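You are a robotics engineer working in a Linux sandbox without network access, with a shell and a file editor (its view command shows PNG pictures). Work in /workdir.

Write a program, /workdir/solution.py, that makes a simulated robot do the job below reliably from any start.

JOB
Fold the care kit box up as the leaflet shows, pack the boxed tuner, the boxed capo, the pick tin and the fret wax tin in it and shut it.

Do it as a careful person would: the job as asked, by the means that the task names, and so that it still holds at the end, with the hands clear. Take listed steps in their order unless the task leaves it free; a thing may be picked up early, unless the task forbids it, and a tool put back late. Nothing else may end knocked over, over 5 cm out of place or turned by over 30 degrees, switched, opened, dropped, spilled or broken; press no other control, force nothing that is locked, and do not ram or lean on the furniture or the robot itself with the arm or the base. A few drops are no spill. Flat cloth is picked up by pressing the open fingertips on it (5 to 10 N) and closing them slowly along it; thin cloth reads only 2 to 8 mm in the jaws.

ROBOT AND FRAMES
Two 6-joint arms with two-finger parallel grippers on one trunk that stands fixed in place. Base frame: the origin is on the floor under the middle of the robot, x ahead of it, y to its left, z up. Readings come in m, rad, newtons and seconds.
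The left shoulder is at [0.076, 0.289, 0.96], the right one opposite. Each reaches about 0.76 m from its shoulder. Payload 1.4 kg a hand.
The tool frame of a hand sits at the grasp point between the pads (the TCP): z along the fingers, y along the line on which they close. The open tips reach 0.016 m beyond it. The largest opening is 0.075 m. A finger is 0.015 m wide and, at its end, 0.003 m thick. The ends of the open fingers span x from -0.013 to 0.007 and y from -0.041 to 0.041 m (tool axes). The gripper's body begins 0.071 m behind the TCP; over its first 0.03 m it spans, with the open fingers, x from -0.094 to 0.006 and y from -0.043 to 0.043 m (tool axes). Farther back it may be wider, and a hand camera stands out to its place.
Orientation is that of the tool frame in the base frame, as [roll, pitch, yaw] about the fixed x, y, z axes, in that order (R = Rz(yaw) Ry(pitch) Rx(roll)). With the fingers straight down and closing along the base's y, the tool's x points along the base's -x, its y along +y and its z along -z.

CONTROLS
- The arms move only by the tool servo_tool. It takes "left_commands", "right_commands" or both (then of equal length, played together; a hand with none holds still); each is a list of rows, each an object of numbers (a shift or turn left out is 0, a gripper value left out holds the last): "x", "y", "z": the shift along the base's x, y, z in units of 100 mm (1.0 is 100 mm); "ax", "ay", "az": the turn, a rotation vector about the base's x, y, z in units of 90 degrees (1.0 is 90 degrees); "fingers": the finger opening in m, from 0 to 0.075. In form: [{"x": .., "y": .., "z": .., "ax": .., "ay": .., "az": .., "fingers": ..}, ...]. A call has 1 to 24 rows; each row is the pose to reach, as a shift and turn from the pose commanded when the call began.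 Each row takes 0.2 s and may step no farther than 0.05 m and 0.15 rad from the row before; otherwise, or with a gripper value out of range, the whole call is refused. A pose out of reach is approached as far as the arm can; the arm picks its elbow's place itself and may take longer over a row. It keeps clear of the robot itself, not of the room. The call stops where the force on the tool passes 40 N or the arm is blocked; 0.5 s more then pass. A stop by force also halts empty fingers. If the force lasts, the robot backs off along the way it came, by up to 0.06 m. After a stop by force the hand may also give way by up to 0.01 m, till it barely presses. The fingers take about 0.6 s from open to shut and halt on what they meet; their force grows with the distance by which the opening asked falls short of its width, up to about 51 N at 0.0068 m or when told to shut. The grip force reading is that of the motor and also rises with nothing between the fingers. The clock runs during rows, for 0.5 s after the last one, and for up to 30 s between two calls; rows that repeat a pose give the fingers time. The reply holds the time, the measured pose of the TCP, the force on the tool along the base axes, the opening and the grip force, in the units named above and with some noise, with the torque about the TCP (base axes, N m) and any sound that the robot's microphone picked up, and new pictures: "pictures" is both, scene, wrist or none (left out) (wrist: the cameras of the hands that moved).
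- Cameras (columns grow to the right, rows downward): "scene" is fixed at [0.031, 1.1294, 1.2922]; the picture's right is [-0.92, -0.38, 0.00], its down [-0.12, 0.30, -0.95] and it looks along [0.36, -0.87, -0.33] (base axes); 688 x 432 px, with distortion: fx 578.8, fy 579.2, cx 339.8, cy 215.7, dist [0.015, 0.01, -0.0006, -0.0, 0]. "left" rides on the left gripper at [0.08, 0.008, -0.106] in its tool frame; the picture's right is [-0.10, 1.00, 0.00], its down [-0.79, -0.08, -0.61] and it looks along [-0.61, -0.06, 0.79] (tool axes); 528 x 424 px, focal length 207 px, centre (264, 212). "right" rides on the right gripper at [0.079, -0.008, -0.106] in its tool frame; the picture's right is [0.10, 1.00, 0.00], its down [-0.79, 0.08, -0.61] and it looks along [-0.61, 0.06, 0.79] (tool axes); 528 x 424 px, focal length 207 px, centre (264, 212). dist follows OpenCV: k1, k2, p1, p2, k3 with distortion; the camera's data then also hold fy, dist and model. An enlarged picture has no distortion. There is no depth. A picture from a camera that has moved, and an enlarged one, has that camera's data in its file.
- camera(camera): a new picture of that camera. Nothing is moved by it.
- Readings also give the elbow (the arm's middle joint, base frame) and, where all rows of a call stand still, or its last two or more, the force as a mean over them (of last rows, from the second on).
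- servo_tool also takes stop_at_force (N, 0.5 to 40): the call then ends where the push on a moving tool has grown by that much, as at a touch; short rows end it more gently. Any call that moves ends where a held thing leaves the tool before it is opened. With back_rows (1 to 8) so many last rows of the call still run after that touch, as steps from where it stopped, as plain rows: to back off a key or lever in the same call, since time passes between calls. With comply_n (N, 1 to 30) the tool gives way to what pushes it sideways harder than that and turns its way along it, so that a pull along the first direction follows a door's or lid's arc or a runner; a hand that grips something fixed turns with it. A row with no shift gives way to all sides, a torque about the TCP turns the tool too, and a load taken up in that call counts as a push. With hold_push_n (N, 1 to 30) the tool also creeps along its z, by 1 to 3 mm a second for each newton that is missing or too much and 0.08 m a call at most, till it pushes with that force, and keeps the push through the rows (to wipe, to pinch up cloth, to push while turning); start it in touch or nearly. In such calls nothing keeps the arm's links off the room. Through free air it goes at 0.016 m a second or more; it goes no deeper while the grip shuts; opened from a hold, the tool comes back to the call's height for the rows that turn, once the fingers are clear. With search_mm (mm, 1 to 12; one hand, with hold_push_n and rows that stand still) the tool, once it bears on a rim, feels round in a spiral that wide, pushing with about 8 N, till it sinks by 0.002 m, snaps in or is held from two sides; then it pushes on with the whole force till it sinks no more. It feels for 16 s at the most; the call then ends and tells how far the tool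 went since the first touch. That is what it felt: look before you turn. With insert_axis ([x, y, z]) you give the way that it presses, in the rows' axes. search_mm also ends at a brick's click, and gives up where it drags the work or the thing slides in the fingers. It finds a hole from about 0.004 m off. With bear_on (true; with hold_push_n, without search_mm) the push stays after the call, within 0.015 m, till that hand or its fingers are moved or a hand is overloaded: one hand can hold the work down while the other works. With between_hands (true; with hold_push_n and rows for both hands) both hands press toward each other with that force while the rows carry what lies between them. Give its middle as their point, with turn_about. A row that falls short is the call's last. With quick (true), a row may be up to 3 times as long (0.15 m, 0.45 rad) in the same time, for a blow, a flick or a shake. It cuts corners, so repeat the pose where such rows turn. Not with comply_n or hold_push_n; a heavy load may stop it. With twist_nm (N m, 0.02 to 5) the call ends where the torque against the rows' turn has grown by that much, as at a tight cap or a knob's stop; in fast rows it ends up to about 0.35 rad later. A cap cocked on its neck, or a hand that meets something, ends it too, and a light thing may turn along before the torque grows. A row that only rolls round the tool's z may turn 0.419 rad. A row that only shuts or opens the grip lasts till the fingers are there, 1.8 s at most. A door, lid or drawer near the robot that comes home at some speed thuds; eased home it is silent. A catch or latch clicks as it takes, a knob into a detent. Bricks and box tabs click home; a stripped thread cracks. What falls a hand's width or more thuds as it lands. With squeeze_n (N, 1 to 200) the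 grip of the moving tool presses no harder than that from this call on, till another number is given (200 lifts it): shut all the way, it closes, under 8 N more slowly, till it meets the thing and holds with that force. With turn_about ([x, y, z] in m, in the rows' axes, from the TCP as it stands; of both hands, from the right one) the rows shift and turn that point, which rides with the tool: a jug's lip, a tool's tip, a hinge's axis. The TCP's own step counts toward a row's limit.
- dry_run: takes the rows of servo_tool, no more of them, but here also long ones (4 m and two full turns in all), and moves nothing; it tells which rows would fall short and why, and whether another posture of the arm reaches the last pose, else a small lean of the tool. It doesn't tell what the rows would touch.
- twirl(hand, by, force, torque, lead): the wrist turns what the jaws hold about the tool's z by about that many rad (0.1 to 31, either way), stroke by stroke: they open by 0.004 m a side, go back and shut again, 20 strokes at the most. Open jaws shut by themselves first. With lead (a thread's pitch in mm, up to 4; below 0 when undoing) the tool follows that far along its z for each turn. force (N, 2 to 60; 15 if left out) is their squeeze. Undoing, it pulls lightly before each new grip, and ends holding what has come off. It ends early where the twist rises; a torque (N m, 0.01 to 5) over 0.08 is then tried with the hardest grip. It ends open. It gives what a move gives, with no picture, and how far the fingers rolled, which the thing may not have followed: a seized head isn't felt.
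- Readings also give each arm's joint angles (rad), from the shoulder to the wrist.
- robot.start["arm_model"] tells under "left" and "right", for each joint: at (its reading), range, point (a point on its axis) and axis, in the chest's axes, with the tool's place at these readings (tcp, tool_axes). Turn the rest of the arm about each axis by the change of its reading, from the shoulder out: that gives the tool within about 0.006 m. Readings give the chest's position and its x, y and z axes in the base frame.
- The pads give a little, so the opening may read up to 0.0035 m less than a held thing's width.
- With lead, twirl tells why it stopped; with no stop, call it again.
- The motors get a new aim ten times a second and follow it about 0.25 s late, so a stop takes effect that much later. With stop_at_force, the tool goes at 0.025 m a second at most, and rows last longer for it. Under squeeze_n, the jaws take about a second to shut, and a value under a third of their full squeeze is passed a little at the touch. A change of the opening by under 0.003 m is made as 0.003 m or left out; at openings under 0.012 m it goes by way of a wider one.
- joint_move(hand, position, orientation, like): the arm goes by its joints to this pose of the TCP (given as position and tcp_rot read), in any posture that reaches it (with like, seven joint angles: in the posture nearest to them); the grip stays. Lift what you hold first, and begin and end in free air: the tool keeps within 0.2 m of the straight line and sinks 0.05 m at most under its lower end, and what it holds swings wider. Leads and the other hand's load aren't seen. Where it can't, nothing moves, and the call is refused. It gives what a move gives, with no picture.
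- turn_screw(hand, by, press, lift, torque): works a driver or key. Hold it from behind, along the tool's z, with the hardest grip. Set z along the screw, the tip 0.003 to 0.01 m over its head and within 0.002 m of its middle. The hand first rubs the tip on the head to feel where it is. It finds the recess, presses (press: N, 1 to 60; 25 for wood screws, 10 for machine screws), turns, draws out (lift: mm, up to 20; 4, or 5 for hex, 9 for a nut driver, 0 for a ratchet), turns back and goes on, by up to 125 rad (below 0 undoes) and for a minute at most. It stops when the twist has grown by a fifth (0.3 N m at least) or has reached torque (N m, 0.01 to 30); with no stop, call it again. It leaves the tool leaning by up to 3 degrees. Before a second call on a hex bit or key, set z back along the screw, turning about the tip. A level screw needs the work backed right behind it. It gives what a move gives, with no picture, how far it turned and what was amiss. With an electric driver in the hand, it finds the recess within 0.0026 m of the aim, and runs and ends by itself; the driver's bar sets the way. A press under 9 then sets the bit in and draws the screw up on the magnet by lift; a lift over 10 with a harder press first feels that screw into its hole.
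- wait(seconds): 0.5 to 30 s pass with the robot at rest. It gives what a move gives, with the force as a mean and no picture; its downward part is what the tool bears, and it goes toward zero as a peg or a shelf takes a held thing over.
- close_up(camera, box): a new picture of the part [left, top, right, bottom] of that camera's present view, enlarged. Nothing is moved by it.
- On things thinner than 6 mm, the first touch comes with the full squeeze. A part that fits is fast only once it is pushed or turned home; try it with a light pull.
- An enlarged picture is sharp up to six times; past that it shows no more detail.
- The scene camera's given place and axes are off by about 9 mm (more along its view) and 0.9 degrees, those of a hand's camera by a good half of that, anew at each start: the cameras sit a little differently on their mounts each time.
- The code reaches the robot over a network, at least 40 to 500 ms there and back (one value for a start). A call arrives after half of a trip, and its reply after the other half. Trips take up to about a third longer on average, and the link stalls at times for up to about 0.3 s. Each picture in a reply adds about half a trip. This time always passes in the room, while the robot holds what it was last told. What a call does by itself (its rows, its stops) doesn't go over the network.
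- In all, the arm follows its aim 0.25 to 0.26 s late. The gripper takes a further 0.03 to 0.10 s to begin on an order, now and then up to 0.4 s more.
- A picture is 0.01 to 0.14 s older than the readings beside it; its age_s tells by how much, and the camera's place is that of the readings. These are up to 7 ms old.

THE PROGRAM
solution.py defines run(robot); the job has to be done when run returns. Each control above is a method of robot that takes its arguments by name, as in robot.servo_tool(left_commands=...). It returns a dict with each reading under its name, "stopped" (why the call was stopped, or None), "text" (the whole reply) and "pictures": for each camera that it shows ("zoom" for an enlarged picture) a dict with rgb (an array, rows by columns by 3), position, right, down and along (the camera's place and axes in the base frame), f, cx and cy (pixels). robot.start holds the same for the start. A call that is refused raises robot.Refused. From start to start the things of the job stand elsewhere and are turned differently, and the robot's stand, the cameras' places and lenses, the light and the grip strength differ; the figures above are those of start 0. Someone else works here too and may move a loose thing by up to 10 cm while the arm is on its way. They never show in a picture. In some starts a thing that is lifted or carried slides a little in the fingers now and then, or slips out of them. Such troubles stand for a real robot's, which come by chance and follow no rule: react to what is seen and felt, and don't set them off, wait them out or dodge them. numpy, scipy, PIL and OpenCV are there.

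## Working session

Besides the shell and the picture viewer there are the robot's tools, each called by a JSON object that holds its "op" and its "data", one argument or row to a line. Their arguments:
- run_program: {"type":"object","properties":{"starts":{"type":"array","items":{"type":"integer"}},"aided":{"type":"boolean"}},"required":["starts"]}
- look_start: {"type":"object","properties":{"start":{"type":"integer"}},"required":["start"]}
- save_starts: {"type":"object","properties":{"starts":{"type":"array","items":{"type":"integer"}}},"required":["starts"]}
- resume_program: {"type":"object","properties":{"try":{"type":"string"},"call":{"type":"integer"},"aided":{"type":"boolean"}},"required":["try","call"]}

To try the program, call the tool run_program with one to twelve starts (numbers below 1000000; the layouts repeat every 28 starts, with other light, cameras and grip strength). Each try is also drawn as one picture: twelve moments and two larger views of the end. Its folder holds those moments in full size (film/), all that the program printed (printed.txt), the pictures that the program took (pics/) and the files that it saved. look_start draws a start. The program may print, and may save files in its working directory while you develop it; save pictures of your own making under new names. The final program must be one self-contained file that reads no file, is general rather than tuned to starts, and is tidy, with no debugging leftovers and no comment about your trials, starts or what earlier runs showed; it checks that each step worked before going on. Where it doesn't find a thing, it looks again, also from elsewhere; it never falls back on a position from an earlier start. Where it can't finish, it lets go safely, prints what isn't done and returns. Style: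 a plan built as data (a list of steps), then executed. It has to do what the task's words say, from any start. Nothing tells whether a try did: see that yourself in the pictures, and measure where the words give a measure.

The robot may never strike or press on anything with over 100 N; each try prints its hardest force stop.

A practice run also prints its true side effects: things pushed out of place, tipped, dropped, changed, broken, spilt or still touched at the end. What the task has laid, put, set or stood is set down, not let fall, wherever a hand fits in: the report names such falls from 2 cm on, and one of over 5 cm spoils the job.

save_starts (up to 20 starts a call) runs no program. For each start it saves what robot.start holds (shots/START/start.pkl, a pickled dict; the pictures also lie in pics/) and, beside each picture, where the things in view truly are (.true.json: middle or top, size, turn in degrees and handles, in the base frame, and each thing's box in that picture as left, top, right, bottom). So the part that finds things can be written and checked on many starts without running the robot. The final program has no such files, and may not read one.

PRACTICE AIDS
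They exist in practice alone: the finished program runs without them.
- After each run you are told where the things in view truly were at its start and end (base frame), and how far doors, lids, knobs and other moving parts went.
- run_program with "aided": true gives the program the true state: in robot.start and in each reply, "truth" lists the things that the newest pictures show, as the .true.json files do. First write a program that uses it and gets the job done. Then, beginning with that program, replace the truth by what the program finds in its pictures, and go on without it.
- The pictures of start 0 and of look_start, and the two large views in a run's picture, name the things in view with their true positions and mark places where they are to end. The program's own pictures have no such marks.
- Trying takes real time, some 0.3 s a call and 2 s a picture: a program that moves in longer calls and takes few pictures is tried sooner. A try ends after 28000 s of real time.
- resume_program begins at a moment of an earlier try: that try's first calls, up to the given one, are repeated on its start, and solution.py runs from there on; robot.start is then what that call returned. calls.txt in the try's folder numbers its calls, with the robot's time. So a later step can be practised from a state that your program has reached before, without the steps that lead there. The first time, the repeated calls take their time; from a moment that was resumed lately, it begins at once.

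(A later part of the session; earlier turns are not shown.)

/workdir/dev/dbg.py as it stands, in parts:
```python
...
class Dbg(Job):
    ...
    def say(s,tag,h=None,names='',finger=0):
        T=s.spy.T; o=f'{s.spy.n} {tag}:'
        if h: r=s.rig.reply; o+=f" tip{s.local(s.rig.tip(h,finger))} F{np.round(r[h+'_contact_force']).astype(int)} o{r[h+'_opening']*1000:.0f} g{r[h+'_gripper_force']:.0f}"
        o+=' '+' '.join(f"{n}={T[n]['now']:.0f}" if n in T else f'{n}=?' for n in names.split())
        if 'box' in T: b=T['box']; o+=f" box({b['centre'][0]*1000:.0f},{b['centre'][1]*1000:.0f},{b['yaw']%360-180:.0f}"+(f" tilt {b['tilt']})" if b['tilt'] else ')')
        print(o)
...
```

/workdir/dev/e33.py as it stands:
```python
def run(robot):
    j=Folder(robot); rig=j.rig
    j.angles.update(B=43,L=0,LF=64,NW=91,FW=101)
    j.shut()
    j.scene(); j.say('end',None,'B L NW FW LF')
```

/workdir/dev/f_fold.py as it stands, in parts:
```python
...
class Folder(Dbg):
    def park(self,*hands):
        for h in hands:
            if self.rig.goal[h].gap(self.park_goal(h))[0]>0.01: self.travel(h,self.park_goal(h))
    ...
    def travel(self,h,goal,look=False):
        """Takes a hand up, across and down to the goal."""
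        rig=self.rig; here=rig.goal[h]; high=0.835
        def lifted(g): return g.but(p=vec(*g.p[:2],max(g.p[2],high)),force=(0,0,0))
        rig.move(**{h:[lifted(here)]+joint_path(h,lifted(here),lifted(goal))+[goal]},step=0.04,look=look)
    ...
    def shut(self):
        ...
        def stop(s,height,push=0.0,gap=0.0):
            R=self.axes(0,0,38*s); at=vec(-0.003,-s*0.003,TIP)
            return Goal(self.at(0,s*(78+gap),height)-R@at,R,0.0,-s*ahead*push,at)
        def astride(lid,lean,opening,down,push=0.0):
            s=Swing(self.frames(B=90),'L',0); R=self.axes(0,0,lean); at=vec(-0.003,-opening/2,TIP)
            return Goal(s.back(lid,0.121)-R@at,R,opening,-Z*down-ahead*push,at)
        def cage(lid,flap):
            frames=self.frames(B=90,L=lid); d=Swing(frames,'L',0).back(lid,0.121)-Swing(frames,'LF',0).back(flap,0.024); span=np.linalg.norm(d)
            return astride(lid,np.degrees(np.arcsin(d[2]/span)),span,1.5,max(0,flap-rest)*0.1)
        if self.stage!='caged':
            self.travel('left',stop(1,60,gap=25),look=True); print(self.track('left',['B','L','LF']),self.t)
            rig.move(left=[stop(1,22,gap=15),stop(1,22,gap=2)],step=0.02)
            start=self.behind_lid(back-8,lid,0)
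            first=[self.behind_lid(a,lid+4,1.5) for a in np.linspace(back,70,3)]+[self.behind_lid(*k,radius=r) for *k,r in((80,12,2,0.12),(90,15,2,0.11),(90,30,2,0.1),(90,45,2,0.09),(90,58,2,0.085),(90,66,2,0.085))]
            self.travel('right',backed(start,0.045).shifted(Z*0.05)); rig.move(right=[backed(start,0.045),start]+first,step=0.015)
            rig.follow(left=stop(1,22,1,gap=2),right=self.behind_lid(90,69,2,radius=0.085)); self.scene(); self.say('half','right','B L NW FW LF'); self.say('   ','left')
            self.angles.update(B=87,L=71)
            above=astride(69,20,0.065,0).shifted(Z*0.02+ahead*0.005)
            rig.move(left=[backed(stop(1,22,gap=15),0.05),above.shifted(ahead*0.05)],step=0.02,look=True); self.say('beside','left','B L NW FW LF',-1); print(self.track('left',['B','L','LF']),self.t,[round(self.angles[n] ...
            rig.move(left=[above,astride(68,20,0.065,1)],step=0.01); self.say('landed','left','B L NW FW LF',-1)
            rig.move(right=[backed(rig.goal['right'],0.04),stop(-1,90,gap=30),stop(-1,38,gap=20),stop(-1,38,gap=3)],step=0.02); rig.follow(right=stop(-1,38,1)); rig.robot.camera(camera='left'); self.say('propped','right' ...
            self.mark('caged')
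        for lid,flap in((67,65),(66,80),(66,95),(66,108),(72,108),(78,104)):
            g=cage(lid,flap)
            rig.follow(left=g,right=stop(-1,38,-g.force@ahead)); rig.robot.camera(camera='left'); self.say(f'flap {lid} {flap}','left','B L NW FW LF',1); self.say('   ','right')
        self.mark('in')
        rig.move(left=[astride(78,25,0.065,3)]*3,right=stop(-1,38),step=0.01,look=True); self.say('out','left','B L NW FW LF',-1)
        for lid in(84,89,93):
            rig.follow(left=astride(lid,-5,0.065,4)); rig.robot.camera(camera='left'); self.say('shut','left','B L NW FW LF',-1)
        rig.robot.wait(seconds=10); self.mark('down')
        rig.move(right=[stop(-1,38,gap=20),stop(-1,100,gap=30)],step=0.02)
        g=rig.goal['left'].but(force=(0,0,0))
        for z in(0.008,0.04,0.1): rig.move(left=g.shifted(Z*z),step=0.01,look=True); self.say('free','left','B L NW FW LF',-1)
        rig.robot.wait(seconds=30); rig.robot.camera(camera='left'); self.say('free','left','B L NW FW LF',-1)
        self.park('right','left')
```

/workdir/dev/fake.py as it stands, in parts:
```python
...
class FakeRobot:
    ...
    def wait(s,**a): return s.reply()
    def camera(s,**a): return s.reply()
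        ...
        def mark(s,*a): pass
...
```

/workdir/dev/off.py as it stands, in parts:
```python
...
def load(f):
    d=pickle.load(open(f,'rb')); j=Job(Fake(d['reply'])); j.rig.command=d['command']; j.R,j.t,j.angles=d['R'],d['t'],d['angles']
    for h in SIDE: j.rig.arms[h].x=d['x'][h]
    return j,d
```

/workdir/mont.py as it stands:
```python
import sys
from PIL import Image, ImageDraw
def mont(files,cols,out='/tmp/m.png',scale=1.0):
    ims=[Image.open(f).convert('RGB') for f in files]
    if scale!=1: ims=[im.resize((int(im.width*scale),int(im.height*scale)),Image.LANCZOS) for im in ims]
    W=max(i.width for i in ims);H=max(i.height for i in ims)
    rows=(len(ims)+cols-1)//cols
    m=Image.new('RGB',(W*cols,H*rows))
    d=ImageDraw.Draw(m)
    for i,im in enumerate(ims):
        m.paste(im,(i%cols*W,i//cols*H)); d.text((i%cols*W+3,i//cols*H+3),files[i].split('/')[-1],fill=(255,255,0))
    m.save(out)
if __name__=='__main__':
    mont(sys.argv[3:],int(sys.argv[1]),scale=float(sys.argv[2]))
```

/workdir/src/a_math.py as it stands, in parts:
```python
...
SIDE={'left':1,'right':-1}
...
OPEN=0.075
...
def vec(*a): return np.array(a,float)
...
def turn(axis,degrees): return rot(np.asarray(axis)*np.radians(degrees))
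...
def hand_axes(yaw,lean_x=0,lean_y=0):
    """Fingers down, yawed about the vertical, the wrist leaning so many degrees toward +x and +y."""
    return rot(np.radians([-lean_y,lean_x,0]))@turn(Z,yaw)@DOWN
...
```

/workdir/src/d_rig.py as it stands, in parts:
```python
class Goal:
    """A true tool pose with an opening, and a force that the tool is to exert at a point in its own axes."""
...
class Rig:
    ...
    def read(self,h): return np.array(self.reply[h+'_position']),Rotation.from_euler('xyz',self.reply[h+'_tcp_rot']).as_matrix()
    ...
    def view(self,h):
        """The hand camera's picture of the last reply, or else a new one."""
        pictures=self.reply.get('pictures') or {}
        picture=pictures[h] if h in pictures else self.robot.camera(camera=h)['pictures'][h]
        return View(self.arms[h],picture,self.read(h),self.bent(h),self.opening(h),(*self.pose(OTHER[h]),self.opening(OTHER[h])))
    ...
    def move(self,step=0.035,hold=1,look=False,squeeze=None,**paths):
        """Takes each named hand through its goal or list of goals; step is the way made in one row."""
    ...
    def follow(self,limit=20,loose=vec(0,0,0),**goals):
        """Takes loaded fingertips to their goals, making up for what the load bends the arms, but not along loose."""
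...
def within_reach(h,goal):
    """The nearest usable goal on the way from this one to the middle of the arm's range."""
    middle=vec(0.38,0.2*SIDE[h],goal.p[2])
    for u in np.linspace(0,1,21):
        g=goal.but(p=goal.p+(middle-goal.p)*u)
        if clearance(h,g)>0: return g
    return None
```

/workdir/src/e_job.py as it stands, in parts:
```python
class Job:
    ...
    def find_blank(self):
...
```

{"op": "resume_program", "data": {
  "try": "064_start10",
  "call": 300,
  "aided": true
}}

```text
start 10: the program ran to its end; ended at 797 s after 52 calls; force stops 0; side effects: none; picture: runs/067_start10/film.png
truly, at the start (base frame, m): care kit box middle [0.423, 0.015, 0.754], turned -178.0 degrees; boxed tuner middle [0.451, 0.339, 0.764], turned 111.0 degrees; care kit box inside top [0.423, 0.014, 0.756], turned -178.0 degrees; boxed capo middle [0.307, 0.292, 0.762], turned -53.0 degrees; pick tin middle [0.38, -0.401, 0.761], turned 11.0 degrees; fret wax tin middle [0.298, -0.387, 0.762], turned -26.0 degrees; care kit box right front ear middle [0.309, 0.114, 0.754], turned to -0.0 degrees (shut 90.0, open 0.0); care kit box right lid wing middle [0.329, -0.187, 0.754], turned to 0.0 degrees (shut 90.0, open 0.0); care kit box lid middle [0.429, -0.181, 0.754], turned to 0.0 degrees (shut 90.0, open 0.0); care kit box right back ear middle [0.316, -0.088, 0.754], turned to 0.0 degrees (shut 90.0, open 0.0); care kit box wall top middle [0.419, 0.143, 0.754], turned to -0.0 degrees (shut 90.0, open 0.0); care kit box inner wall middle [0.418, 0.17, 0.754], turned to 0.0 degrees (shut 90.0, open 0.0); care kit box front wall middle [0.42, 0.116, 0.754], turned to -0.0 degrees (shut 90.0, open 0.0); care kit box back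 wall middle [0.426, -0.085, 0.754], turned to -0.0 degrees (shut 90.0, open 0.0); care kit box lid flap middle [0.432, -0.272, 0.754], turned to 0.0 degrees (shut 90.0, open 0.0); care kit box right side middle [0.313, 0.012, 0.754], turned to 0.0 degrees (shut 90.0, open 0.0)
truly, at the end (base frame, m): care kit box middle [0.418, 0.222, 0.754], turned -173.0 degrees; boxed tuner middle [0.451, 0.349, 0.764], turned 103.0 degrees; care kit box inside top [0.419, 0.22, 0.756], turned -173.0 degrees; boxed capo middle [0.289, 0.313, 0.762], turned -43.0 degrees; pick tin middle [0.38, -0.401, 0.761], turned 11.0 degrees; fret wax tin middle [0.298, -0.386, 0.762], turned -26.0 degrees; care kit box wall top middle [0.409, 0.295, 0.803], turned to 79.5 degrees (shut 90.0, open 0.0); care kit box front wall middle [0.409, 0.298, 0.779], turned to 89.5 degrees (shut 90.0, open 0.0); care kit box inner wall middle [0.41, 0.291, 0.78], turned to 99.5 degrees (shut 90.0, open 0.0); care kit box right side middle [0.332, 0.211, 0.779], turned to 89.7 degrees (shut 90.0, open 0.0); care kit box lid flap middle [0.428, 0.143, 0.949], turned to -17.7 degrees (shut 90.0, open 0.0); care kit box right lid wing middle [0.347, 0.137, 0.859], turned to 90.1 degrees (shut 90.0, open 0.0); care kit box left side middle [0.504, 0.233, 0.779], turned to 89.7 degrees (shut 90.0, open 0.0); care kit box lid middle [0.43, 0.129, 0.86], turned to 54.8 degrees (shut 90.0, open 0.0); care kit box left lid wing middle [0.506, 0.157, 0.859], turned to 99.5 degrees (shut 90.0, open 0.0); care kit box right back ear middle [0.369, 0.14, 0.779], turned to 86.5 degrees (shut 90.0, open 0.0)
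truly, parts that move: care kit box right front ear turns from 90 (shut) to 0 (open) degrees: -0 at the start, -0 to 89.6 on the way, 89.6 at the end; care kit box right lid wing turns from 90 (shut) to 0 (open) degrees: 0 at the start, 0 to 90.9 on the way, 90.1 at the end; care kit box lid turns from 90 (shut) to 0 (open) degrees: 0 at the start, 0 to 95.7 on the way, 54.8 at the end; care kit box right back ear turns from 90 (shut) to 0 (open) degrees: 0 at the start, 0 to 90 on the way, 86.5 at the end; care kit box wall top turns from 90 (shut) to 0 (open) degrees: -0 at the start, -0 to 79.7 on the way, 79.5 at the end; care kit box inner wall turns from 90 (shut) to 0 (open) degrees: 0 at the start, 0 to 99.5 on the way, 99.5 at the end; care kit box front wall turns from 90 (shut) to 0 (open) degrees: -0 at the start, -0 to 89.5 on the way, 89.5 at the end; care kit box back wall turns from 90 (shut) to 0 (open) degrees: -0 at the start, -0 to 90.5 on the way, 80.7 at the end
0.6423357664233577 [0.3934 0.0303 0.7545]
309 half: tip[ -2.3 -16.2  71.5] F[-1 -1  3] o0 g44 B=90 L=66 NW=91 FW=101 LF=64 box(400,29,-7)
309    : tip[-0.9 82.  20.6] F[-3  0  2] o0 g44  box(400,29,-7)
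310 beside: tip[ -1.6  89.  109.9] F[ 1  0 -2] o65 g0 B=90 L=67 NW=91 FW=? LF=64 box(401,30,-7)
0.5746606334841629 [0.3937 0.0366 0.7545] [88, 69, 63]
311 landed: tip[-2.3 35.5 94.5] F[0 1 2] o65 g0 B=90 L=67 NW=91 FW=? LF=64 box(401,29,-7)
314 propped: tip[ -3.  -80.2  37.3] F[-2 -1  2] o0 g44 B=90 L=67 NW=91 FW=? LF=64 box(402,30,-7)
316 flap 67 65: tip[-0.9 76.  86.1] F[-3  1  1] o47 g0 B=90 L=65 NW=91 FW=? LF=66 box(402,32,-7)
316    : tip[ -0.5 -79.3  37.1] F[-4 -2  1] o0 g44  box(402,32,-7)
320 flap 66 80: tip[-2.9 69.6 85.8] F[ 5 -1  0] o37 g0 B=90 L=67 NW=91 FW=? LF=72 box(400,31,-7)
320    : tip[ -1.2 -79.9  36.3] F[-2 -2  0] o0 g44  box(400,31,-7)
322 flap 66 95: tip[-2.5 63.7 83.1] F[4 0 0] o34 g0 B=89 L=68 NW=91 FW=? LF=85 box(401,31,-7)
322    : tip[ -0.8 -79.9  37.3] F[ 2 -1  0] o0 g45  box(401,31,-7)
324 flap 66 108: tip[-1.6 58.2 82.2] F[0 3 0] o30 g1 B=88 L=68 NW=91 FW=? LF=100 box(401,31,-8)
324    : tip[ -1.2 -80.   36.9] F[-3 -4  2] o0 g44  box(401,31,-8)
327 flap 72 108: tip[ 0.  61.1 67.1] F[-5  4  2] o30 g0 B=88 L=74 NW=91 FW=? LF=100 box(402,32,-8)
327    : tip[ -1.5 -79.5  36.3] F[-2 -4  1] o0 g45  box(402,32,-8)
329 flap 78 104: tip[ 0.8 64.  53.1] F[0 2 4] o30 g0 B=88 L=80 NW=91 FW=? LF=95 box(403,32,-8)
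329    : tip[ -0.8 -80.6  36.2] F[ 1 -2  1] o0 g44  box(403,32,-8)
330 out: tip[-0.2 27.3 82.4] F[ 4 -1  3] o66 g5 B=85 L=74 NW=91 FW=? LF=62 box(403,46,-8)
335 shut: tip[-0.9 43.9 59.6] F[-4  3  0] o65 g1 B=90 L=83 NW=90 FW=? LF=-27 box(403,40,-8)
338 shut: tip[-0.4 46.8 49.1] F[-2  1  2] o65 g1 B=90 L=88 NW=90 FW=? LF=-32 box(402,40,-8)
342 shut: tip[-0.9 43.6 45.3] F[ 1  2 20] o65 g0 B=89 L=92 NW=90 FW=? LF=-52 box(402,40,-8)
345 free: tip[-1.  44.2 43. ] F[ 4 -2 -1] o65 g0 B=88 L=96 NW=90 FW=? LF=-70 box(402,40,-8)
346 free: tip[-1.1 44.3 77. ] F[ 1  0 -2] o65 g0 B=86 L=80 NW=90 FW=? LF=-24 box(402,41,-8)
347 free: tip[ -1.4  43.5 137.8] F[ 1  0 -2] o65 g0 B=81 L=61 NW=90 FW=? LF=-24 box(402,46,-8)
349 free: tip[ -1.4  43.5 137.8] F[ 1  0 -2] o65 g0 B=81 L=61 NW=90 FW=? LF=-23 box(402,47,-8)
352 end: B=? L=? NW=90 FW=? LF=-18 box(418,222,7)
```

```bash
cd /workdir && python3 - <<'P'
s=open('dev/f_fold.py').read()
s=s.replace("if self.stage!='caged':","if self.stage not in('caged','in'):")
s=s.replace("for lid,flap in((67,65),(66,80),(66,95),(66,108),(72,108),(78,104)):","for lid,flap in((67,65),(66,80),(66,95),(66,108),(72,108),(78,104))*(self.stage!='in'):")
a=s.index("        rig.move(left=[astride(78,25"); b=s.index("        rig.robot.wait(seconds=10); self.mark('down')")
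s=s[:a]+'''        for lid,lean in((81,25),(85,8),(89,-8),(92,-10)):
            rig.follow(left=astride(lid,lean,0.03,3),right=stop(-1,38,1)); rig.robot.camera(camera='left'); self.say('shut','left','B L NW FW LF',-1)
'''+s[b:]
s=s.replace("        self.park('right','left')\n","")
open('dev/f_fold.py','w').write(s)
P
sed -i '/j.angles.update/d' dev/e33.py; ./mk e33 067 in
```

```text
resume 067_start10 call 329
```

{"op": "resume_program", "data": {
  "try": "067_start10",
  "call": 329,
  "aided": true
}}

```text
start 10: the program ran to its end; ended at 789 s after 22 calls; force stops 0; side effects: none; picture: runs/068_start10/film.png
truly, at the start (base frame, m): care kit box middle [0.423, 0.015, 0.754], turned -178.0 degrees; boxed tuner middle [0.451, 0.339, 0.764], turned 111.0 degrees; care kit box inside top [0.423, 0.014, 0.756], turned -178.0 degrees; boxed capo middle [0.307, 0.292, 0.762], turned -53.0 degrees; pick tin middle [0.38, -0.401, 0.761], turned 11.0 degrees; fret wax tin middle [0.298, -0.387, 0.762], turned -26.0 degrees; care kit box right front ear middle [0.309, 0.114, 0.754], turned to -0.0 degrees (shut 90.0, open 0.0); care kit box right lid wing middle [0.329, -0.187, 0.754], turned to 0.0 degrees (shut 90.0, open 0.0); care kit box lid middle [0.429, -0.181, 0.754], turned to 0.0 degrees (shut 90.0, open 0.0); care kit box right back ear middle [0.316, -0.088, 0.754], turned to 0.0 degrees (shut 90.0, open 0.0); care kit box wall top middle [0.419, 0.143, 0.754], turned to -0.0 degrees (shut 90.0, open 0.0); care kit box inner wall middle [0.418, 0.17, 0.754], turned to 0.0 degrees (shut 90.0, open 0.0); care kit box front wall middle [0.42, 0.116, 0.754], turned to -0.0 degrees (shut 90.0, open 0.0); care kit box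 back wall middle [0.426, -0.085, 0.754], turned to -0.0 degrees (shut 90.0, open 0.0); care kit box lid flap middle [0.432, -0.272, 0.754], turned to 0.0 degrees (shut 90.0, open 0.0); care kit box right side middle [0.313, 0.012, 0.754], turned to 0.0 degrees (shut 90.0, open 0.0)
truly, at the end (base frame, m): care kit box middle [0.403, 0.033, 0.754], turned 171.0 degrees; boxed tuner middle [0.451, 0.339, 0.764], turned 111.0 degrees; care kit box inside top [0.403, 0.031, 0.756], turned 171.0 degrees; boxed capo middle [0.308, 0.292, 0.762], turned -53.0 degrees; pick tin middle [0.38, -0.401, 0.761], turned 11.0 degrees; care kit box back wall middle [0.392, -0.044, 0.779], turned to 87.5 degrees (shut 90.0, open 0.0); care kit box right back ear middle [0.333, -0.031, 0.779], turned to 89.4 degrees (shut 90.0, open 0.0); care kit box wall top middle [0.415, 0.105, 0.803], turned to 79.6 degrees (shut 90.0, open 0.0); care kit box lid middle [0.402, 0.026, 0.801], turned to 94.0 degrees (shut 90.0, open 0.0); packing board middle [0.425, -0.031, 0.746], turned -88.0 degrees; care kit box inner wall middle [0.414, 0.102, 0.78], turned to 99.4 degrees (shut 90.0, open 0.0); care kit box lid flap middle [0.413, 0.097, 0.779], turned to 85.7 degrees (shut 90.0, open 0.0); care kit box front wall middle [0.415, 0.109, 0.779], turned to 89.5 degrees (shut 90.0, open 0.0); care kit box right front ear middle [0.358, 0.114, 0.779], turned to 89.6 degrees (shut 90.0, open 0.0); care kit box right lid wing middle [0.322, 0.041, 0.782], turned to 90.9 degrees (shut 90.0, open 0.0); care kit box right side middle [0.318, 0.046, 0.779], turned to 89.5 degrees (shut 90.0, open 0.0)
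truly, parts that move: care kit box right front ear turns from 90 (shut) to 0 (open) degrees: -0 at the start, -0 to 89.6 on the way, 89.6 at the end; care kit box right lid wing turns from 90 (shut) to 0 (open) degrees: 0 at the start, 0 to 90.9 on the way, 90.9 at the end; care kit box lid turns from 90 (shut) to 0 (open) degrees: 0 at the start, 0 to 94 on the way, 94 at the end; care kit box right back ear turns from 90 (shut) to 0 (open) degrees: 0 at the start, 0 to 90.9 on the way, 89.4 at the end; care kit box wall top turns from 90 (shut) to 0 (open) degrees: -0 at the start, -0 to 79.7 on the way, 79.6 at the end; care kit box inner wall turns from 90 (shut) to 0 (open) degrees: 0 at the start, 0 to 99.4 on the way, 99.4 at the end; care kit box front wall turns from 90 (shut) to 0 (open) degrees: -0 at the start, -0 to 89.5 on the way, 89.5 at the end; care kit box back wall turns from 90 (shut) to 0 (open) degrees: -0 at the start, -0 to 90.5 on the way, 87.5 at the end
334 shut: tip[-1.9 45.1 66.1] F[-2  0 -2] o29 g0 B=87 L=86 NW=91 FW=? LF=91 box(403,35,-8)
338 shut: tip[-0.5 42.6 60.3] F[0 0 2] o30 g0 B=87 L=87 NW=91 FW=? LF=91 box(403,33,-9)
341 shut: tip[-0.3 43.8 49. ] F[-5  2  1] o29 g0 B=87 L=92 NW=91 FW=? LF=88 box(404,32,-9)
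343 shut: tip[-1.9 45.4 44.6] F[-3  3  3] o29 g0 B=88 L=93 NW=91 FW=? LF=87 box(403,33,-9)
346 free: tip[-1.6 46.7 48.7] F[ 1 -1 -2] o29 g0 B=88 L=94 NW=91 FW=? LF=86 box(403,33,-9)
347 free: tip[-1.5 45.3 81.8] F[ 1  0 -2] o29 g0 B=88 L=94 NW=91 FW=? LF=86 box(403,33,-9)
348 free: tip[ -0.1  44.7 141.6] F[ 6 -4  0] o29 g0 B=88 L=94 NW=91 FW=100 LF=86 box(403,33,-9)
350 free: tip[ -0.1  44.7 141.6] F[ 6 -4  0] o29 g0 B=88 L=94 NW=91 FW=100 LF=86 box(403,33,-9)
351 end: B=88 L=94 NW=91 FW=? LF=86 box(403,33,-9)
```

View /workdir/runs/068_start10/film.png

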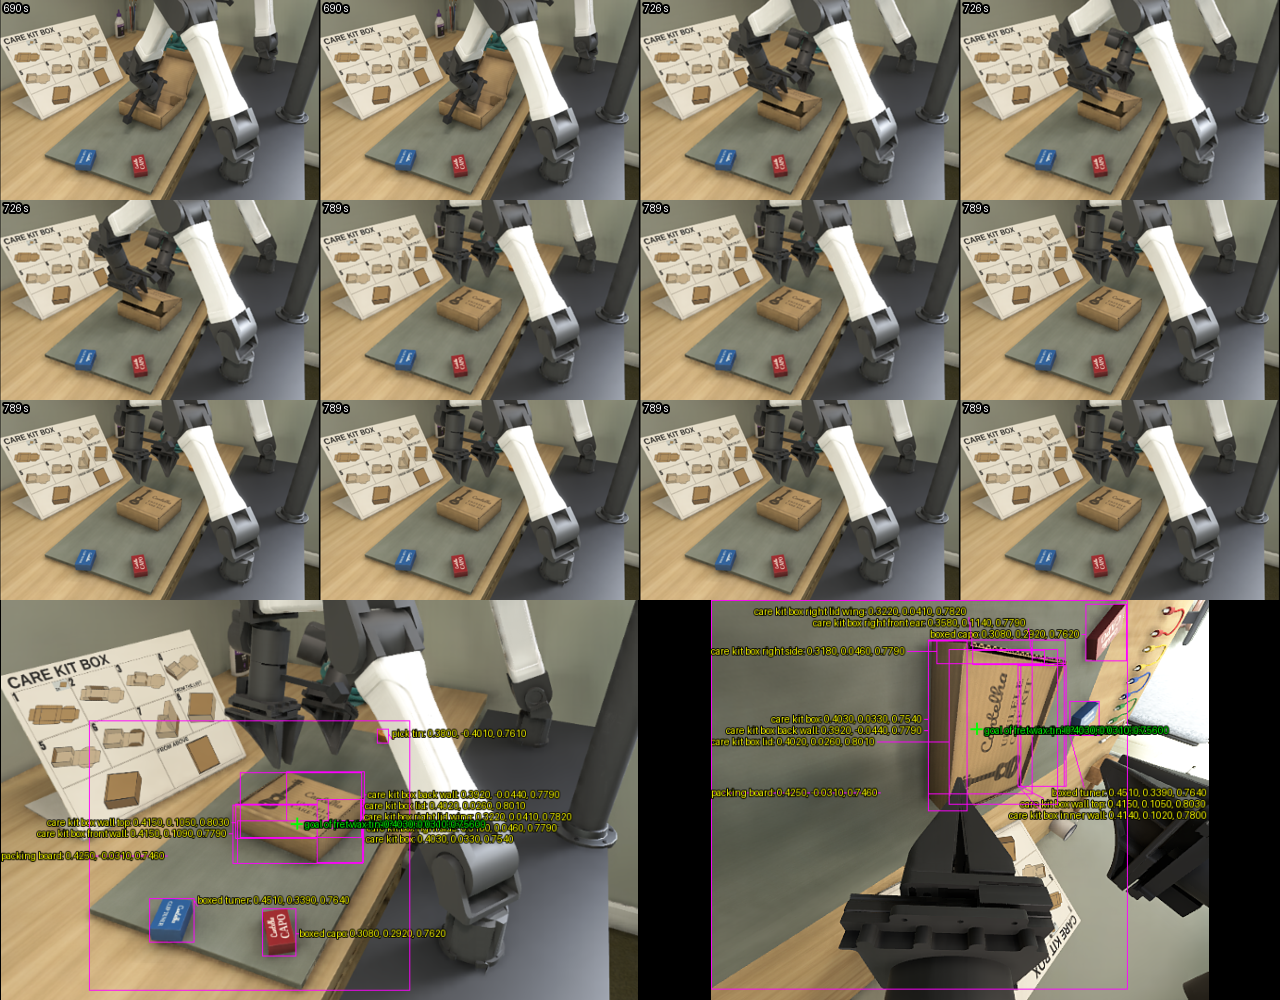

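```bash
cd /workdir && cp dev/f_fold.py dev/f_fold_v1.py && python3 - <<'P'
import json,glob,pickle,numpy as np
for s in range(14):
    T={}
    for f in glob.glob(f'shots/{s}/pics/*true.json'):
        d=json.load(open(f))
        for t in d if isinstance(d,list) else d['things']: T[t['name']]=t
    st=pickle.load(open(f'shots/{s}/start.pkl','rb'))
    b=T['care kit box']; o=f"{s:2d} box({b['centre'][0]*1000:.0f},{b['centre'][1]*1000:.0f},{b['yaw']%360-180:.0f})"
    if 'packing board' in T: k=T['packing board']; o+=f" board({k['centre'][0]*1000:.0f},{k['centre'][1]*1000:.0f},{k['yaw']+90:.0f})"
    for n in('boxed tuner','boxed capo','pick tin','fret wax tin'):
        if n in T: t=T[n]; o+=f" {n.split()[-2 if 'tin' in n else 1][:3]}({t['centre'][0]*1000:.0f},{t['centre'][1]*1000:.0f},{t['centre'][2]*1000:.0f} y{t['yaw']:.0f}"+(f" t{t['tilt']}" if t['tilt'] else '')+')'
    print(o,np.round(st['pictures']['scene']['position'],2))
    print('     ',[(n,[round(v*1000) for v in t.get('centre',t.get('top'))[:2]]) for n,t in T.items() if not n.startswith('care kit') and n not in('boxed tuner','boxed capo','pick tin','fret wax tin','packing board')])
P
```

```text
 0 box(486,25,0) board(486,-21,0) tun(570,332,764 y77) cap(363,245,762 y-86) pic(498,-367,761 y-17) wax(383,-440,749 y115) [0.03 1.13 1.29]
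      []
 1 box(377,125,4) board(381,78,4) tun(451,469,764 y40) cap(269,436,762 y-69) pic(527,-251,761 y-15) wax(404,-301,762 y-74) [-0.23  1.15  1.3 ]
      []
 2 box(434,-42,1) board(435,-89,1) tun(517,292,764 y-43) cap(418,317,758 y-43 t15) pic(567,-355,761 y9) wax(496,-499,755 y2 t19) [0.16 0.78 1.13]
      []
 3 box(392,229,-14) board(359,115,1) tun(483,494,764 y-18) cap(207,461,762 y57) pic(430,-187,761 y-108) wax(479,-267,762 y76) [0.   0.93 1.14]
      []
 4 box(508,5,1) board(509,-42,1) tun(541,225,764 y91) cap(375,206,762 y-156) pic(473,-445,757 y-27 t23) wax(572,-450,756 y114 t20) [0.15 0.71 1.18]
      []
 5 box(417,104,-6) board(385,18,1) tun(397,391,764 y69) cap(312,437,756 y-149 t12) pic(507,-235,761 y-177) wax(251,-259,762 y22) [0.27 1.3  1.3 ]
      []
 6 box(482,173,0) tun(607,393,764 y104) cap(357,394,762 y31) pic(365,-225,761 y-85) wax(614,-212,762 y-57) [0.13 0.95 1.09]
      []
 7 box(481,61,0) board(482,14,0) tun(593,363,764 y142) cap(369,361,762 y16) pic(595,-301,761 y-121) wax(357,-326,762 y81) [0.39 0.94 1.19]
      [('red plug', [365, 663]), ('yellow plug', [395, 663])]
 8 box(363,70,0) board(363,24,0) tun(394,380,764 y10) cap(293,299,762 y104) pic(470,-313,761 y-131) wax(283,-338,762 y-48) [-0.    0.84  1.1 ]
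      []
 9 box(518,85,9) board(485,59,-2) tun(548,343,764 y-25) cap(345,322,762 y-17) pic(456,-346,756 y62 t21) wax(599,-348,757 y44 t26) [-0.01  0.79  1.12]
      []
10 box(423,15,2) tun(451,339,764 y111) cap(307,292,762 y-53) pic(380,-401,761 y11) wax(298,-387,762 y-26) [0.04 0.76 1.29]
      []
11 box(508,155,1) board(508,109,1) tun(636,457,764 y25) cap(447,507,760 y115 t17) pic(529,-238,761 y-34) wax(607,-241,762 y79) [-0.07  0.82  1.16]
      []
12 box(462,27,0) board(463,-20,0) tun(583,272,764 y-44) cap(383,379,759 y-73 t17) pic(488,-417,759 y-166 t30) wax(378,-398,762 y-104) [0.15 0.84 1.25]
      []
13 box(426,132,-11) board(375,70,0) tun(405,435,764 y144) cap(292,455,762 y-36) pic(341,-362,748 y-152) wax(280,-253,762 y47) [0.07 0.97 1.1 ]
      []
```

```bash
cd /workdir && for r in 039 040 043 044 045 046 047; do echo "== $r"; cut -c1-150 runs/${r}_start10/printed.txt | head -24; done
```

```text
== 039
0.9448818897637795 [0.4151 0.0196 0.7545]
0.9078947368421053 [0.3953 0.0384 0.7545]
0.9775280898876404 [0.3926 0.0356 0.7545]
20 slid:  box(403,32,0)
F left 1 [ -9.  -9. -89.]
[64.7 37.1 -1.3] [139.1  37.   -5. ]
25 grip: tip[65.4 34.8 -2.3] F[ 5 -1 25] o72 g16 F=0 box(403,32,0)
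26 tilt 0.062: tip[63.9 34.9 -2.5] F[-2  2 29] o69 g13 F=26 box(403,32,0)
0.9545454545454546 [0.3956 0.0387 0.7545]
27 up: tip[105.   30.2  61.6] F[-6  3 -1] o75 g0 F=6 box(403,32,0)
F left 1 [ -9.  -9. -89.]
[63.4 37.3 -2.2] [137.8  37.1  -6.1]
31 grip: tip[64.8 35.6 -3.1] F[ 0  1 26] o70 g17 F=6 box(404,33,0)
32 tilt 0.059: tip[68.7 35.  -3.1] F[-3  1 27] o60 g8 F=45 box(404,33,0)
0.9537037037037037 [0.3974 0.0382 0.7545]
33 up: tip[105.7  35.5  62.8] F[-8  4 -1] o75 g0 F=18 box(404,32,0)
F left -1 hold [-57.8 -52.8  16. ] [  8. -19. -44.]
Traceback (most recent call last):
  File "solution.py", line 603, in run
    j.fold_over(name,0.048,0.147,A,spots,132); j.mark(name)
== 040
F left 1 hold [-60.5 -52.   15. ] [-16. -16.  90.]
37 mid: tip[118.2  36.   20. ] F[ 8 -1 -4] o60 g1 F=47 box(404,33,0)
38 top: tip[62.2 35.7 22.3] F[4 1 4] o60 g1 F=135 box(404,33,0)
40 free: tip[91.8 32.5 72.6] F[-4  1 -2] o60 g0 F=79 box(405,33,0)
0.9770114942528736 [0.4009 0.0409 0.7545]
N left -1 [  0.   0. -89.]
[-70.8  36.8  -0.8] [-145.7   36.6   -2.8]
45 grip: tip[-72.4  37.7  -1.3] F[-4 -1 26] o68 g21 N=0 box(402,33,0)
46 tilt 0.062: tip[-78.5  37.8   0.1] F[ 0 -2 24] o59 g11 N=23 box(403,33,0)
0.7777777777777778 [0.3949 0.0366 0.7545]
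47 up: tip[-99.9  40.5  60. ] F[ 3 -2 -1] o75 g0 N=6 box(403,33,0)
N left -1 [  0.   0. -89.]
[-71.2  37.4  -1.1] [-146.1   37.3   -3.1]
51 grip: tip[-73.1  38.1  -1.6] F[ 0 -2 26] o65 g5 N=6 box(400,33,0)
52 tilt 0.059: tip[-78.5  38.9   0.8] F[ 3 -4 24] o55 g6 N=40 box(401,33,0)
0.7659574468085106 [0.3923 0.0361 0.7545]
53 up: tip[-103.1   36.3   58.6] F[ 2 -2  0] o74 g0 N=16 box(401,33,0)
N left -1 [  0.   0. -89.]
[-68.7  37.1  -1. ] [-143.2   36.9   -2.9]
57 grip: tip[-71.2  38.6  -1.4] F[-1 -3 24] o65 g4 N=16 box(399,33,0)
58 tilt 0.056: tip[-76.1  39.    1.3] F[ 4 -3 22] o52 g7 N=50 box(400,33,0)
0.7553191489361702 [0.3917 0.0364 0.7545]
59 up: tip[-104.2   35.8   58.8] F[ 3 -3 -2] o75 g0 N=22 box(400,33,0)
N left -1 hold [ 47.8 -58.6  13.8] [ 40. -16.  44.]
== 043
FF left [0.034, -1] [[0, 0, 90], [0, 0, 90], [0, 0, 90], [0, 0, 90], [-8, 8, 90], [-8, 8, 90]] hold [ -22.  -170.    16.2] [0. 0. 1.]
72 top: tip[63.6 51.2 24.4] F[-4  2  1] o34 g0 FF=135 F=66 box(401,33,0)
74 free: tip[ 32.4 102.   85.9] F[ 0  0 -2] o34 g0 FF=79 F=? box(401,33,0)
0.7142857142857143 [0.3924 0.0367 0.7545]
NF left [0.034, 1] [[-8, 8, 90], [0, 0, 68], [0, 0, 68], [0, 0, 68], [0, 0, 68], [0, 0, 68]] hold [ -22.  -170.    15.9] [0. 0. 0.]
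81 top: tip[-58.5  47.7  23.1] F[0 1 1] o34 g0 NF=140 N=70 box(401,32,0)
83 free: tip[-33.6  95.6  84.5] F[ 0  0 -3] o34 g0 NF=84 N=? box(401,32,0)
0.4222222222222222 [0.3965 0.0392 0.7545]
FB right [0.034, 1] [[0, 0, -68], [0, 0, -68], [0, 0, -68], [0, 0, -68], [6, -9, -67], [0, 0, -68]] hold [-22.  155.   16.1] [0. 0. 2.]
89 top: tip[ 74.  -43.5  27.1] F[-5 -3  1] o34 g0 FB=156 F=66 box(400,33,0)
91 free: tip[  38.7 -110.    82.9] F[ 2  1 -2] o34 g0 FB=88 F=67 box(400,33,0)
0.8583333333333333 [0.3933 0.0362 0.7545]
NB right [0.034, -1] [[12, -18, -67], [0, 0, -68], [0, 0, -68], [0, 0, -68], [0, 0, -68], [0, 0, -68]] hold [-21.4 113.4  16. ] [  0.   0. -45.]
98 top: tip[-58.  -45.5  23.8] F[-3 -4  2] o34 g0 NB=140 N=70 box(400,34,0)
100 free: tip[-32.6 -95.   86.2] F[-1  0 -2] o34 g0 NB=83 N=70 box(400,34,0)
0.9351851851851852 [0.3923 0.0355 0.7545]
103 end: F=? N=? FF=79 NF=84 FB=? NB=? box(400,34,0)
== 044
I left 1 [ -0. -12.  -0.]
[-27.1 112.9  -3.2] [-26.7 187.3  -5.4]
106 grip: tip[-25.4 113.7  -2.4] F[-2  3 28] o66 g10 I=0 box(400,35,0)
107 tilt 0.059: tip[-25.6 116.2   0.3] F[ 2  3 25] o58 g3 I=21 box(400,35,-1)
0.8584070796460177 [0.3891 0.038  0.7545]
108 up: tip[-20.1 146.6  58.6] F[ 4 -1  0] o74 g0 I=4 box(398,33,-1)
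108 pried: W=-0 T=1 I=4 box(398,33,-1)
hold [ -1.7 -39.2  15.9] [ 15. -20.  -0.]
112 roll: tip[ -2.5 146.6  44.4] F[ 0  0 -3] o0 g0 W=0 T=1 I=4 F=67 N=73 FF=? NF=81 box(398,33,-1)
113 roll: tip[ -3.1 107.   75.1] F[ 2  1 -2] o0 g0 W=0 T=1 I=4 F=? N=73 FF=79 NF=81 box(398,34,-1)
114 roll: tip[-2.1 51.2 71.7] F[-4  2  2] o0 g0 W=0 T=1 I=? F=67 N=73 FF=79 NF=81 box(398,34,-1)
115 roll: tip[-1.4 42.8 48.5] F[1 0 2] o0 g0 W=0 T=1 I=? F=67 N=73 FF=79 NF=81 box(398,34,-1)
116 roll: tip[-2.2 47.6 32.2] F[-2  1  0] o60 g0 W=0 T=1 I=4 F=? N=73 FF=79 NF=81 box(398,34,-1)
117 roll: tip[-1.8 49.4 27. ] F[-2  2  0] o42 g0 W=0 T=1 I=4 F=? N=73 FF=79 NF=81 box(399,34,-1)
118 roll: tip[-2.7 66.3 16.8] F[-4  3  1] o29 g0 W=0 T=1 I=4 F=? N=73 FF=79 NF=81 box(399,34,-1)
119 roll: tip[-2.2 69.7 11.4] F[-4  2  1] o7 g0 W=0 T=1 I=4 F=? N=73 FF=79 NF=81 box(399,34,-1)
120 pinch: tip[-1.6 73.4 11.4] F[-2  1  2] o0 g44 W=0 T=1 I=4 F=? N=73 FF=79 NF=81 box(399,34,-1)
gripper_force: 44.4
right_joint angles: [0.691, 0.656, 0.0, 1.888, 0.171, 1.6, 0.627]
right_elbow: [0.2, -0.185, 1.1691]
left joints allow a turn about the tool's z of: [1.047, -1.571]
chest position: [-0.0004, -0.0, 0.96]
chest axes: [[1.0, 0.0, 0.0004], [0.0, 1.0, 0.0001], [-0.0004, -0.0001, 1.0]]
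122 free: tip[-1.5 53.4 98. ] F[ 0  0 -3] o40 g0 W=0 T=1 I=? F=67 N=73 FF=79 NF=81 box(399,35,-1)
== 045
I left 1 [ 0.  0. -0.]
[-21.7 112.5  -2.1] [-21.6 187.3  -4.7]
106 grip: tip[-21.4 114.   -2.3] F[ 0  2 24] o66 g13 I=0 box(400,36,0)
107 tilt 0.060: tip[-23.  116.5   0.3] F[ 0  2 24] o60 g7 I=17 box(400,35,0)
0.8416666666666667 [0.3908 0.0398 0.7545]
108 up: tip[-18.2 145.7  59.1] F[ 4 -1  0] o75 g0 I=1 box(400,35,0)
108 pried: W=-0 T=2 I=1 box(400,35,0)
I left 1 [0. 0. 1.]
[ -1.7 111.7  -2.1] [ -1.6 186.6  -4.6]
112 grip: tip[ -1.4 112.8  -2.2] F[ 1  3 25] o68 g2 I=1 box(400,37,0)
113 tilt 0.055: tip[ -2.8 111.2   0.4] F[-5  1 26] o49 g0 I=4 box(414,27,6)
0.8524590163934426 [0.4046 0.0315 0.7545]
114 up: tip[  1.  158.9  57.2] F[ 5 -1 -1] o74 g0 I=4 box(414,27,6)
114 pried: W=-0 T=4 I=4 box(414,27,6)
hold [ -1.5 -28.2  14.2] [ 31. -18.   6.]
118 roll: tip[ -4.3 175.4  -4.2] F[ 1 12  7] o0 g0 W=-0 T=3 I=4 F=80 N=70 FF=? NF=84 box(415,27,6)
119 roll: tip[ -3.2 154.5  42.3] F[-1  4  0] o0 g0 W=13 T=21 I=20 F=80 N=70 FF=? NF=84 box(415,27,6)
120 roll: tip[ -2.5 110.   74.7] F[ 0  3 -1] o0 g0 W=51 T=22 I=18 F=? N=70 FF=82 NF=84 box(415,27,6)
121 roll: tip[-4.4 52.8 72.1] F[-5  4  3] o0 g0 W=94 T=21 I=16 F=? N=70 FF=112 NF=103 box(415,28,6)
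122 roll: tip[-3.6 40.  56.3] F[-1  3 10] o0 g0 W=96 T=49 I=21 F=? N=76 FF=121 NF=120 box(415,28,6)
123 roll: tip[ 0.3  7.2 74.1] F[ 0 -2 28] o59 g0 W=77 T=90 I=19 F=? N=92 FF=100 NF=113 box(415,28,6)
124 roll: tip[-1.3 21.2 54.6] F[ 1  0 27] o39 g0 W=77 T=90 I=19 F=? N=92 FF=98 NF=113 box(415,28,6)
125 roll: tip[-1.9 30.1 45.4] F[ 0 -4 33] o28 g0 W=77 T=90 I=19 F=? N=92 FF=96 NF=113 box(415,28,6)
Traceback (most recent call last):
== 046
105 pinch: tip[85.6 16.5  8.4] F[ 6 -5  0] o4 g1 F=90 box(398,36,-1)
107 free: tip[85.4 16.5 85.8] F[ 0  1 -2] o40 g0 F=80 box(398,36,-1)
0.7 [0.3938 0.0379 0.7545]
110 pinch: tip[-85.8  14.4  10.5] F[ 2 -4  2] o4 g1 N=89 box(402,36,-1)
112 free: tip[-86.2  16.   88.3] F[ 0  0 -2] o40 g0 N=78 box(402,36,-1)
0.9274193548387096 [0.3912 0.0408 0.7545]
I left 1 [ 0. 12.  0.]
[-17.2 125.9  -2.2] [-17.2 185.6  -4.3]
116 grip: tip[-18.8 130.   -1.9] F[ 2  4 22] o50 g14 I=1 box(402,37,-1)
117 tilt 0.046: tip[-20.8 134.1   1. ] F[-1  2 20] o41 g0 I=4 box(402,37,-1)
0.8846153846153846 [0.3917 0.0417 0.7545]
118 up: tip[-23.4 164.5  58.4] F[ 5 -1 -2] o74 g0 I=5 box(401,37,-1)
118 pried: W=-0 T=-1 I=5 box(401,37,-1)
hold [ -1.5 -28.2  14.2] [ 30. -20.  -0.]
122 roll: tip[ -3.5 177.   -4. ] F[ 2 11  6] o0 g44 W=0 T=-2 I=4 F=79 N=77 FF=? NF=84 box(402,38,-1)
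123 roll: tip[ -1.8 110.9  77.8] F[ 1  0 -2] o0 g44 W=-0 T=1 I=8 F=? N=77 FF=80 NF=84 box(402,38,-1)
124 roll: tip[-2.5 51.1 72. ] F[0 0 1] o60 g0 W=-0 T=1 I=8 F=? N=77 FF=80 NF=84 box(402,38,-1)
125 roll: tip[-2.1 49.8 38.4] F[1 0 0] o56 g0 W=-0 T=1 I=8 F=? N=77 FF=80 NF=84 box(402,39,-1)
126 roll: tip[-2.7 48.1 30.9] F[-2  2  2] o44 g0 W=-0 T=1 I=8 F=? N=77 FF=80 NF=84 box(403,39,-1)
127 roll: tip[-2.  56.7 20.7] F[-5  2  2] o40 g0 W=-0 T=1 I=8 F=? N=77 FF=80 NF=84 box(403,39,-1)
128 roll: tip[-2.6 66.1 15.3] F[-5  2  1] o32 g0 W=-0 T=1 I=8 F=? N=77 FF=80 NF=84 box(403,39,-1)
129 roll: tip[-0.7 68.9 12.3] F[-2  1  0] o11 g0 W=-0 T=1 I=8 F=? N=77 FF=80 NF=84 box(403,39,-1)
130 pinch: tip[-1.3 73.2 12.8] F[-2  0  1] o0 g44 W=-0 T=1 I=8 F=? N=77 FF=80 NF=84 box(403,39,-1)
132 free: tip[-0.8 53.3 96.6] F[ 1  0 -2] o40 g0 W=-0 T=1 I=? F=79 N=77 FF=79 NF=84 box(404,40,0)
== 047
I left 1 [ 0.  0. -0.]
[-23.7 114.3  -1.7] [-23.5 186.7  -4.2]
  >> left_mean force [1.55, 4.01, 23.06]
  >> right_mean force [-0.42, -0.07, -0.35]
116 grip: tip[-24.2 115.8  -1.6] F[ 0  4 23] o64 g20 I=0 box(402,37,-1)
117 tilt 0.057: tip[-25.2 122.1   0.3] F[ 0  2 20] o53 g4 I=15 box(402,35,-1)
0.8166666666666667 [0.3928 0.0395 0.7545]
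118 up: tip[-25.2 153.4  58.2] F[ 4 -1  0] o75 g0 I=-1 box(402,35,-1)
118 pried: W=-0 T=2 I=-1 box(402,35,-1)
I left 1 [ 0.  0. -0.]
[-24.4 114.   -1.6] [-24.2 185.7  -4.2]
  >> left_mean force [1.59, 2.84, 24.79]
  >> right_mean force [-0.1, 0.18, -0.33]
122 grip: tip[-24.2 114.5  -2.1] F[ 1  4 25] o66 g17 I=-0 box(402,37,-1)
123 tilt 0.055: tip[-23.5 120.3   1.2] F[ 3  0 21] o54 g3 I=19 box(399,34,-2)
0.8508771929824561 [0.3889 0.0347 0.7545]
124 up: tip[-24.7 155.9  59.1] F[ 5 -1 -1] o75 g0 I=3 box(397,30,-3)
124 pried: W=-0 T=4 I=3 box(397,30,-3)
I left 1 [ 0.  0. -2.]
[-24.7 114.3  -2.6] [-24.7 185.9  -5.1]
  >> left_mean force [1.36, 3.38, 25.86]
  >> right_mean force [0.21, 0.33, -0.07]
128 grip: tip[-25.3 116.   -2.8] F[ 4  3 24] o64 g20 I=3 box(397,32,-3)
129 tilt 0.053: tip[-22.9 123.    2.4] F[ 5  3 23] o49 g1 I=30 box(392,27,-5)
```

```bash
cd /workdir && python3 mont.py 4 0.5 $(for s in 0 1 2 3 4 5 6 7 8 9 11 13; do echo shots/$s/pics/000_scene.png; done)
```

```text
(no output)
```

View /tmp/m.png

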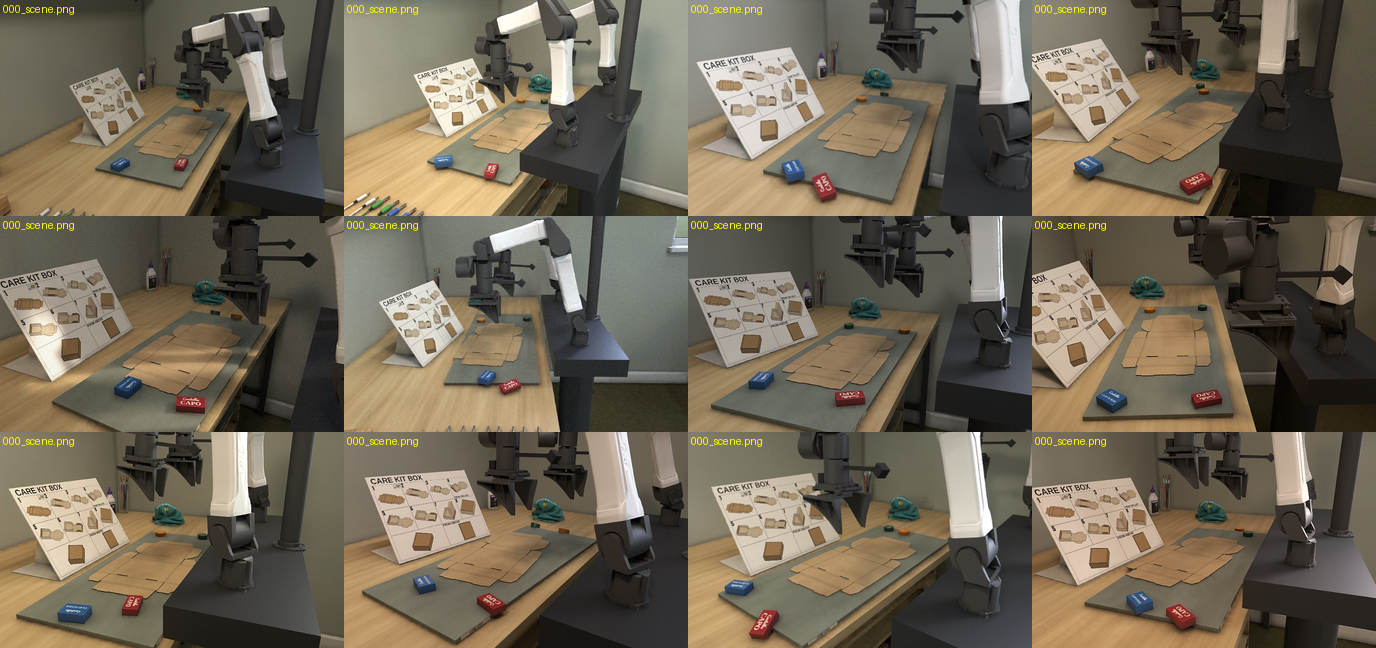

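```bash
cd /workdir && cat > dev/e40.py <<'P'
def run(robot):
    j=Folder(robot); rig=j.rig; j.find_blank(); j.mark('cal'); j.say('cal'); data=[]; T=dict(j.spy.T)
    def shot(h,g,tag):
        g=within_reach(h,g)
        if g is None: return
        j.travel(h,g,look=True); T.update(j.spy.T); v=rig.view(h); data.append((tag,h,dict(rgb=v.rgb,mount=vars(v.mount),bent=v.bent,opening=v.opening,other=v.other,x=v.arm.x),j.spy.T))
    for h,s in SIDE.items():
        y=j.t[1]-0.047+s*0.3
        for x,dy,z,yaw,lx in((0.27,0,1.02,0,0),(0.45,0,1.0,0,-8),(0.38,0.02,0.98,-90,0)): shot(h,Goal((x,y+s*dy,z),hand_axes(s*yaw,lx),OPEN),'over')
        for n in (('boxed tuner','boxed capo') if s>0 else ('pick tin','fret wax tin')):
            if n not in T: print('unseen',n); continue
            p=np.array(T[n]['centre']); d=p-vec(0.06,0.3*s,0); a=np.degrees(np.arctan2(d[1],d[0])); far=np.clip((np.hypot(*d[:2])-0.45)*200,0,30)
            for yaw in(-60,50): R=turn(Z,a)@turn(Y,-far)@hand_axes(yaw); shot(h,Goal(p+R@vec(-0.0,0,-0.09),R,OPEN),n)
        j.park(h)
    pickle.dump(dict(data=data,R=j.R,t=j.t,T=T),open('views.pkl','wb'))
P
./mk e40
```

```text
(no output)
```

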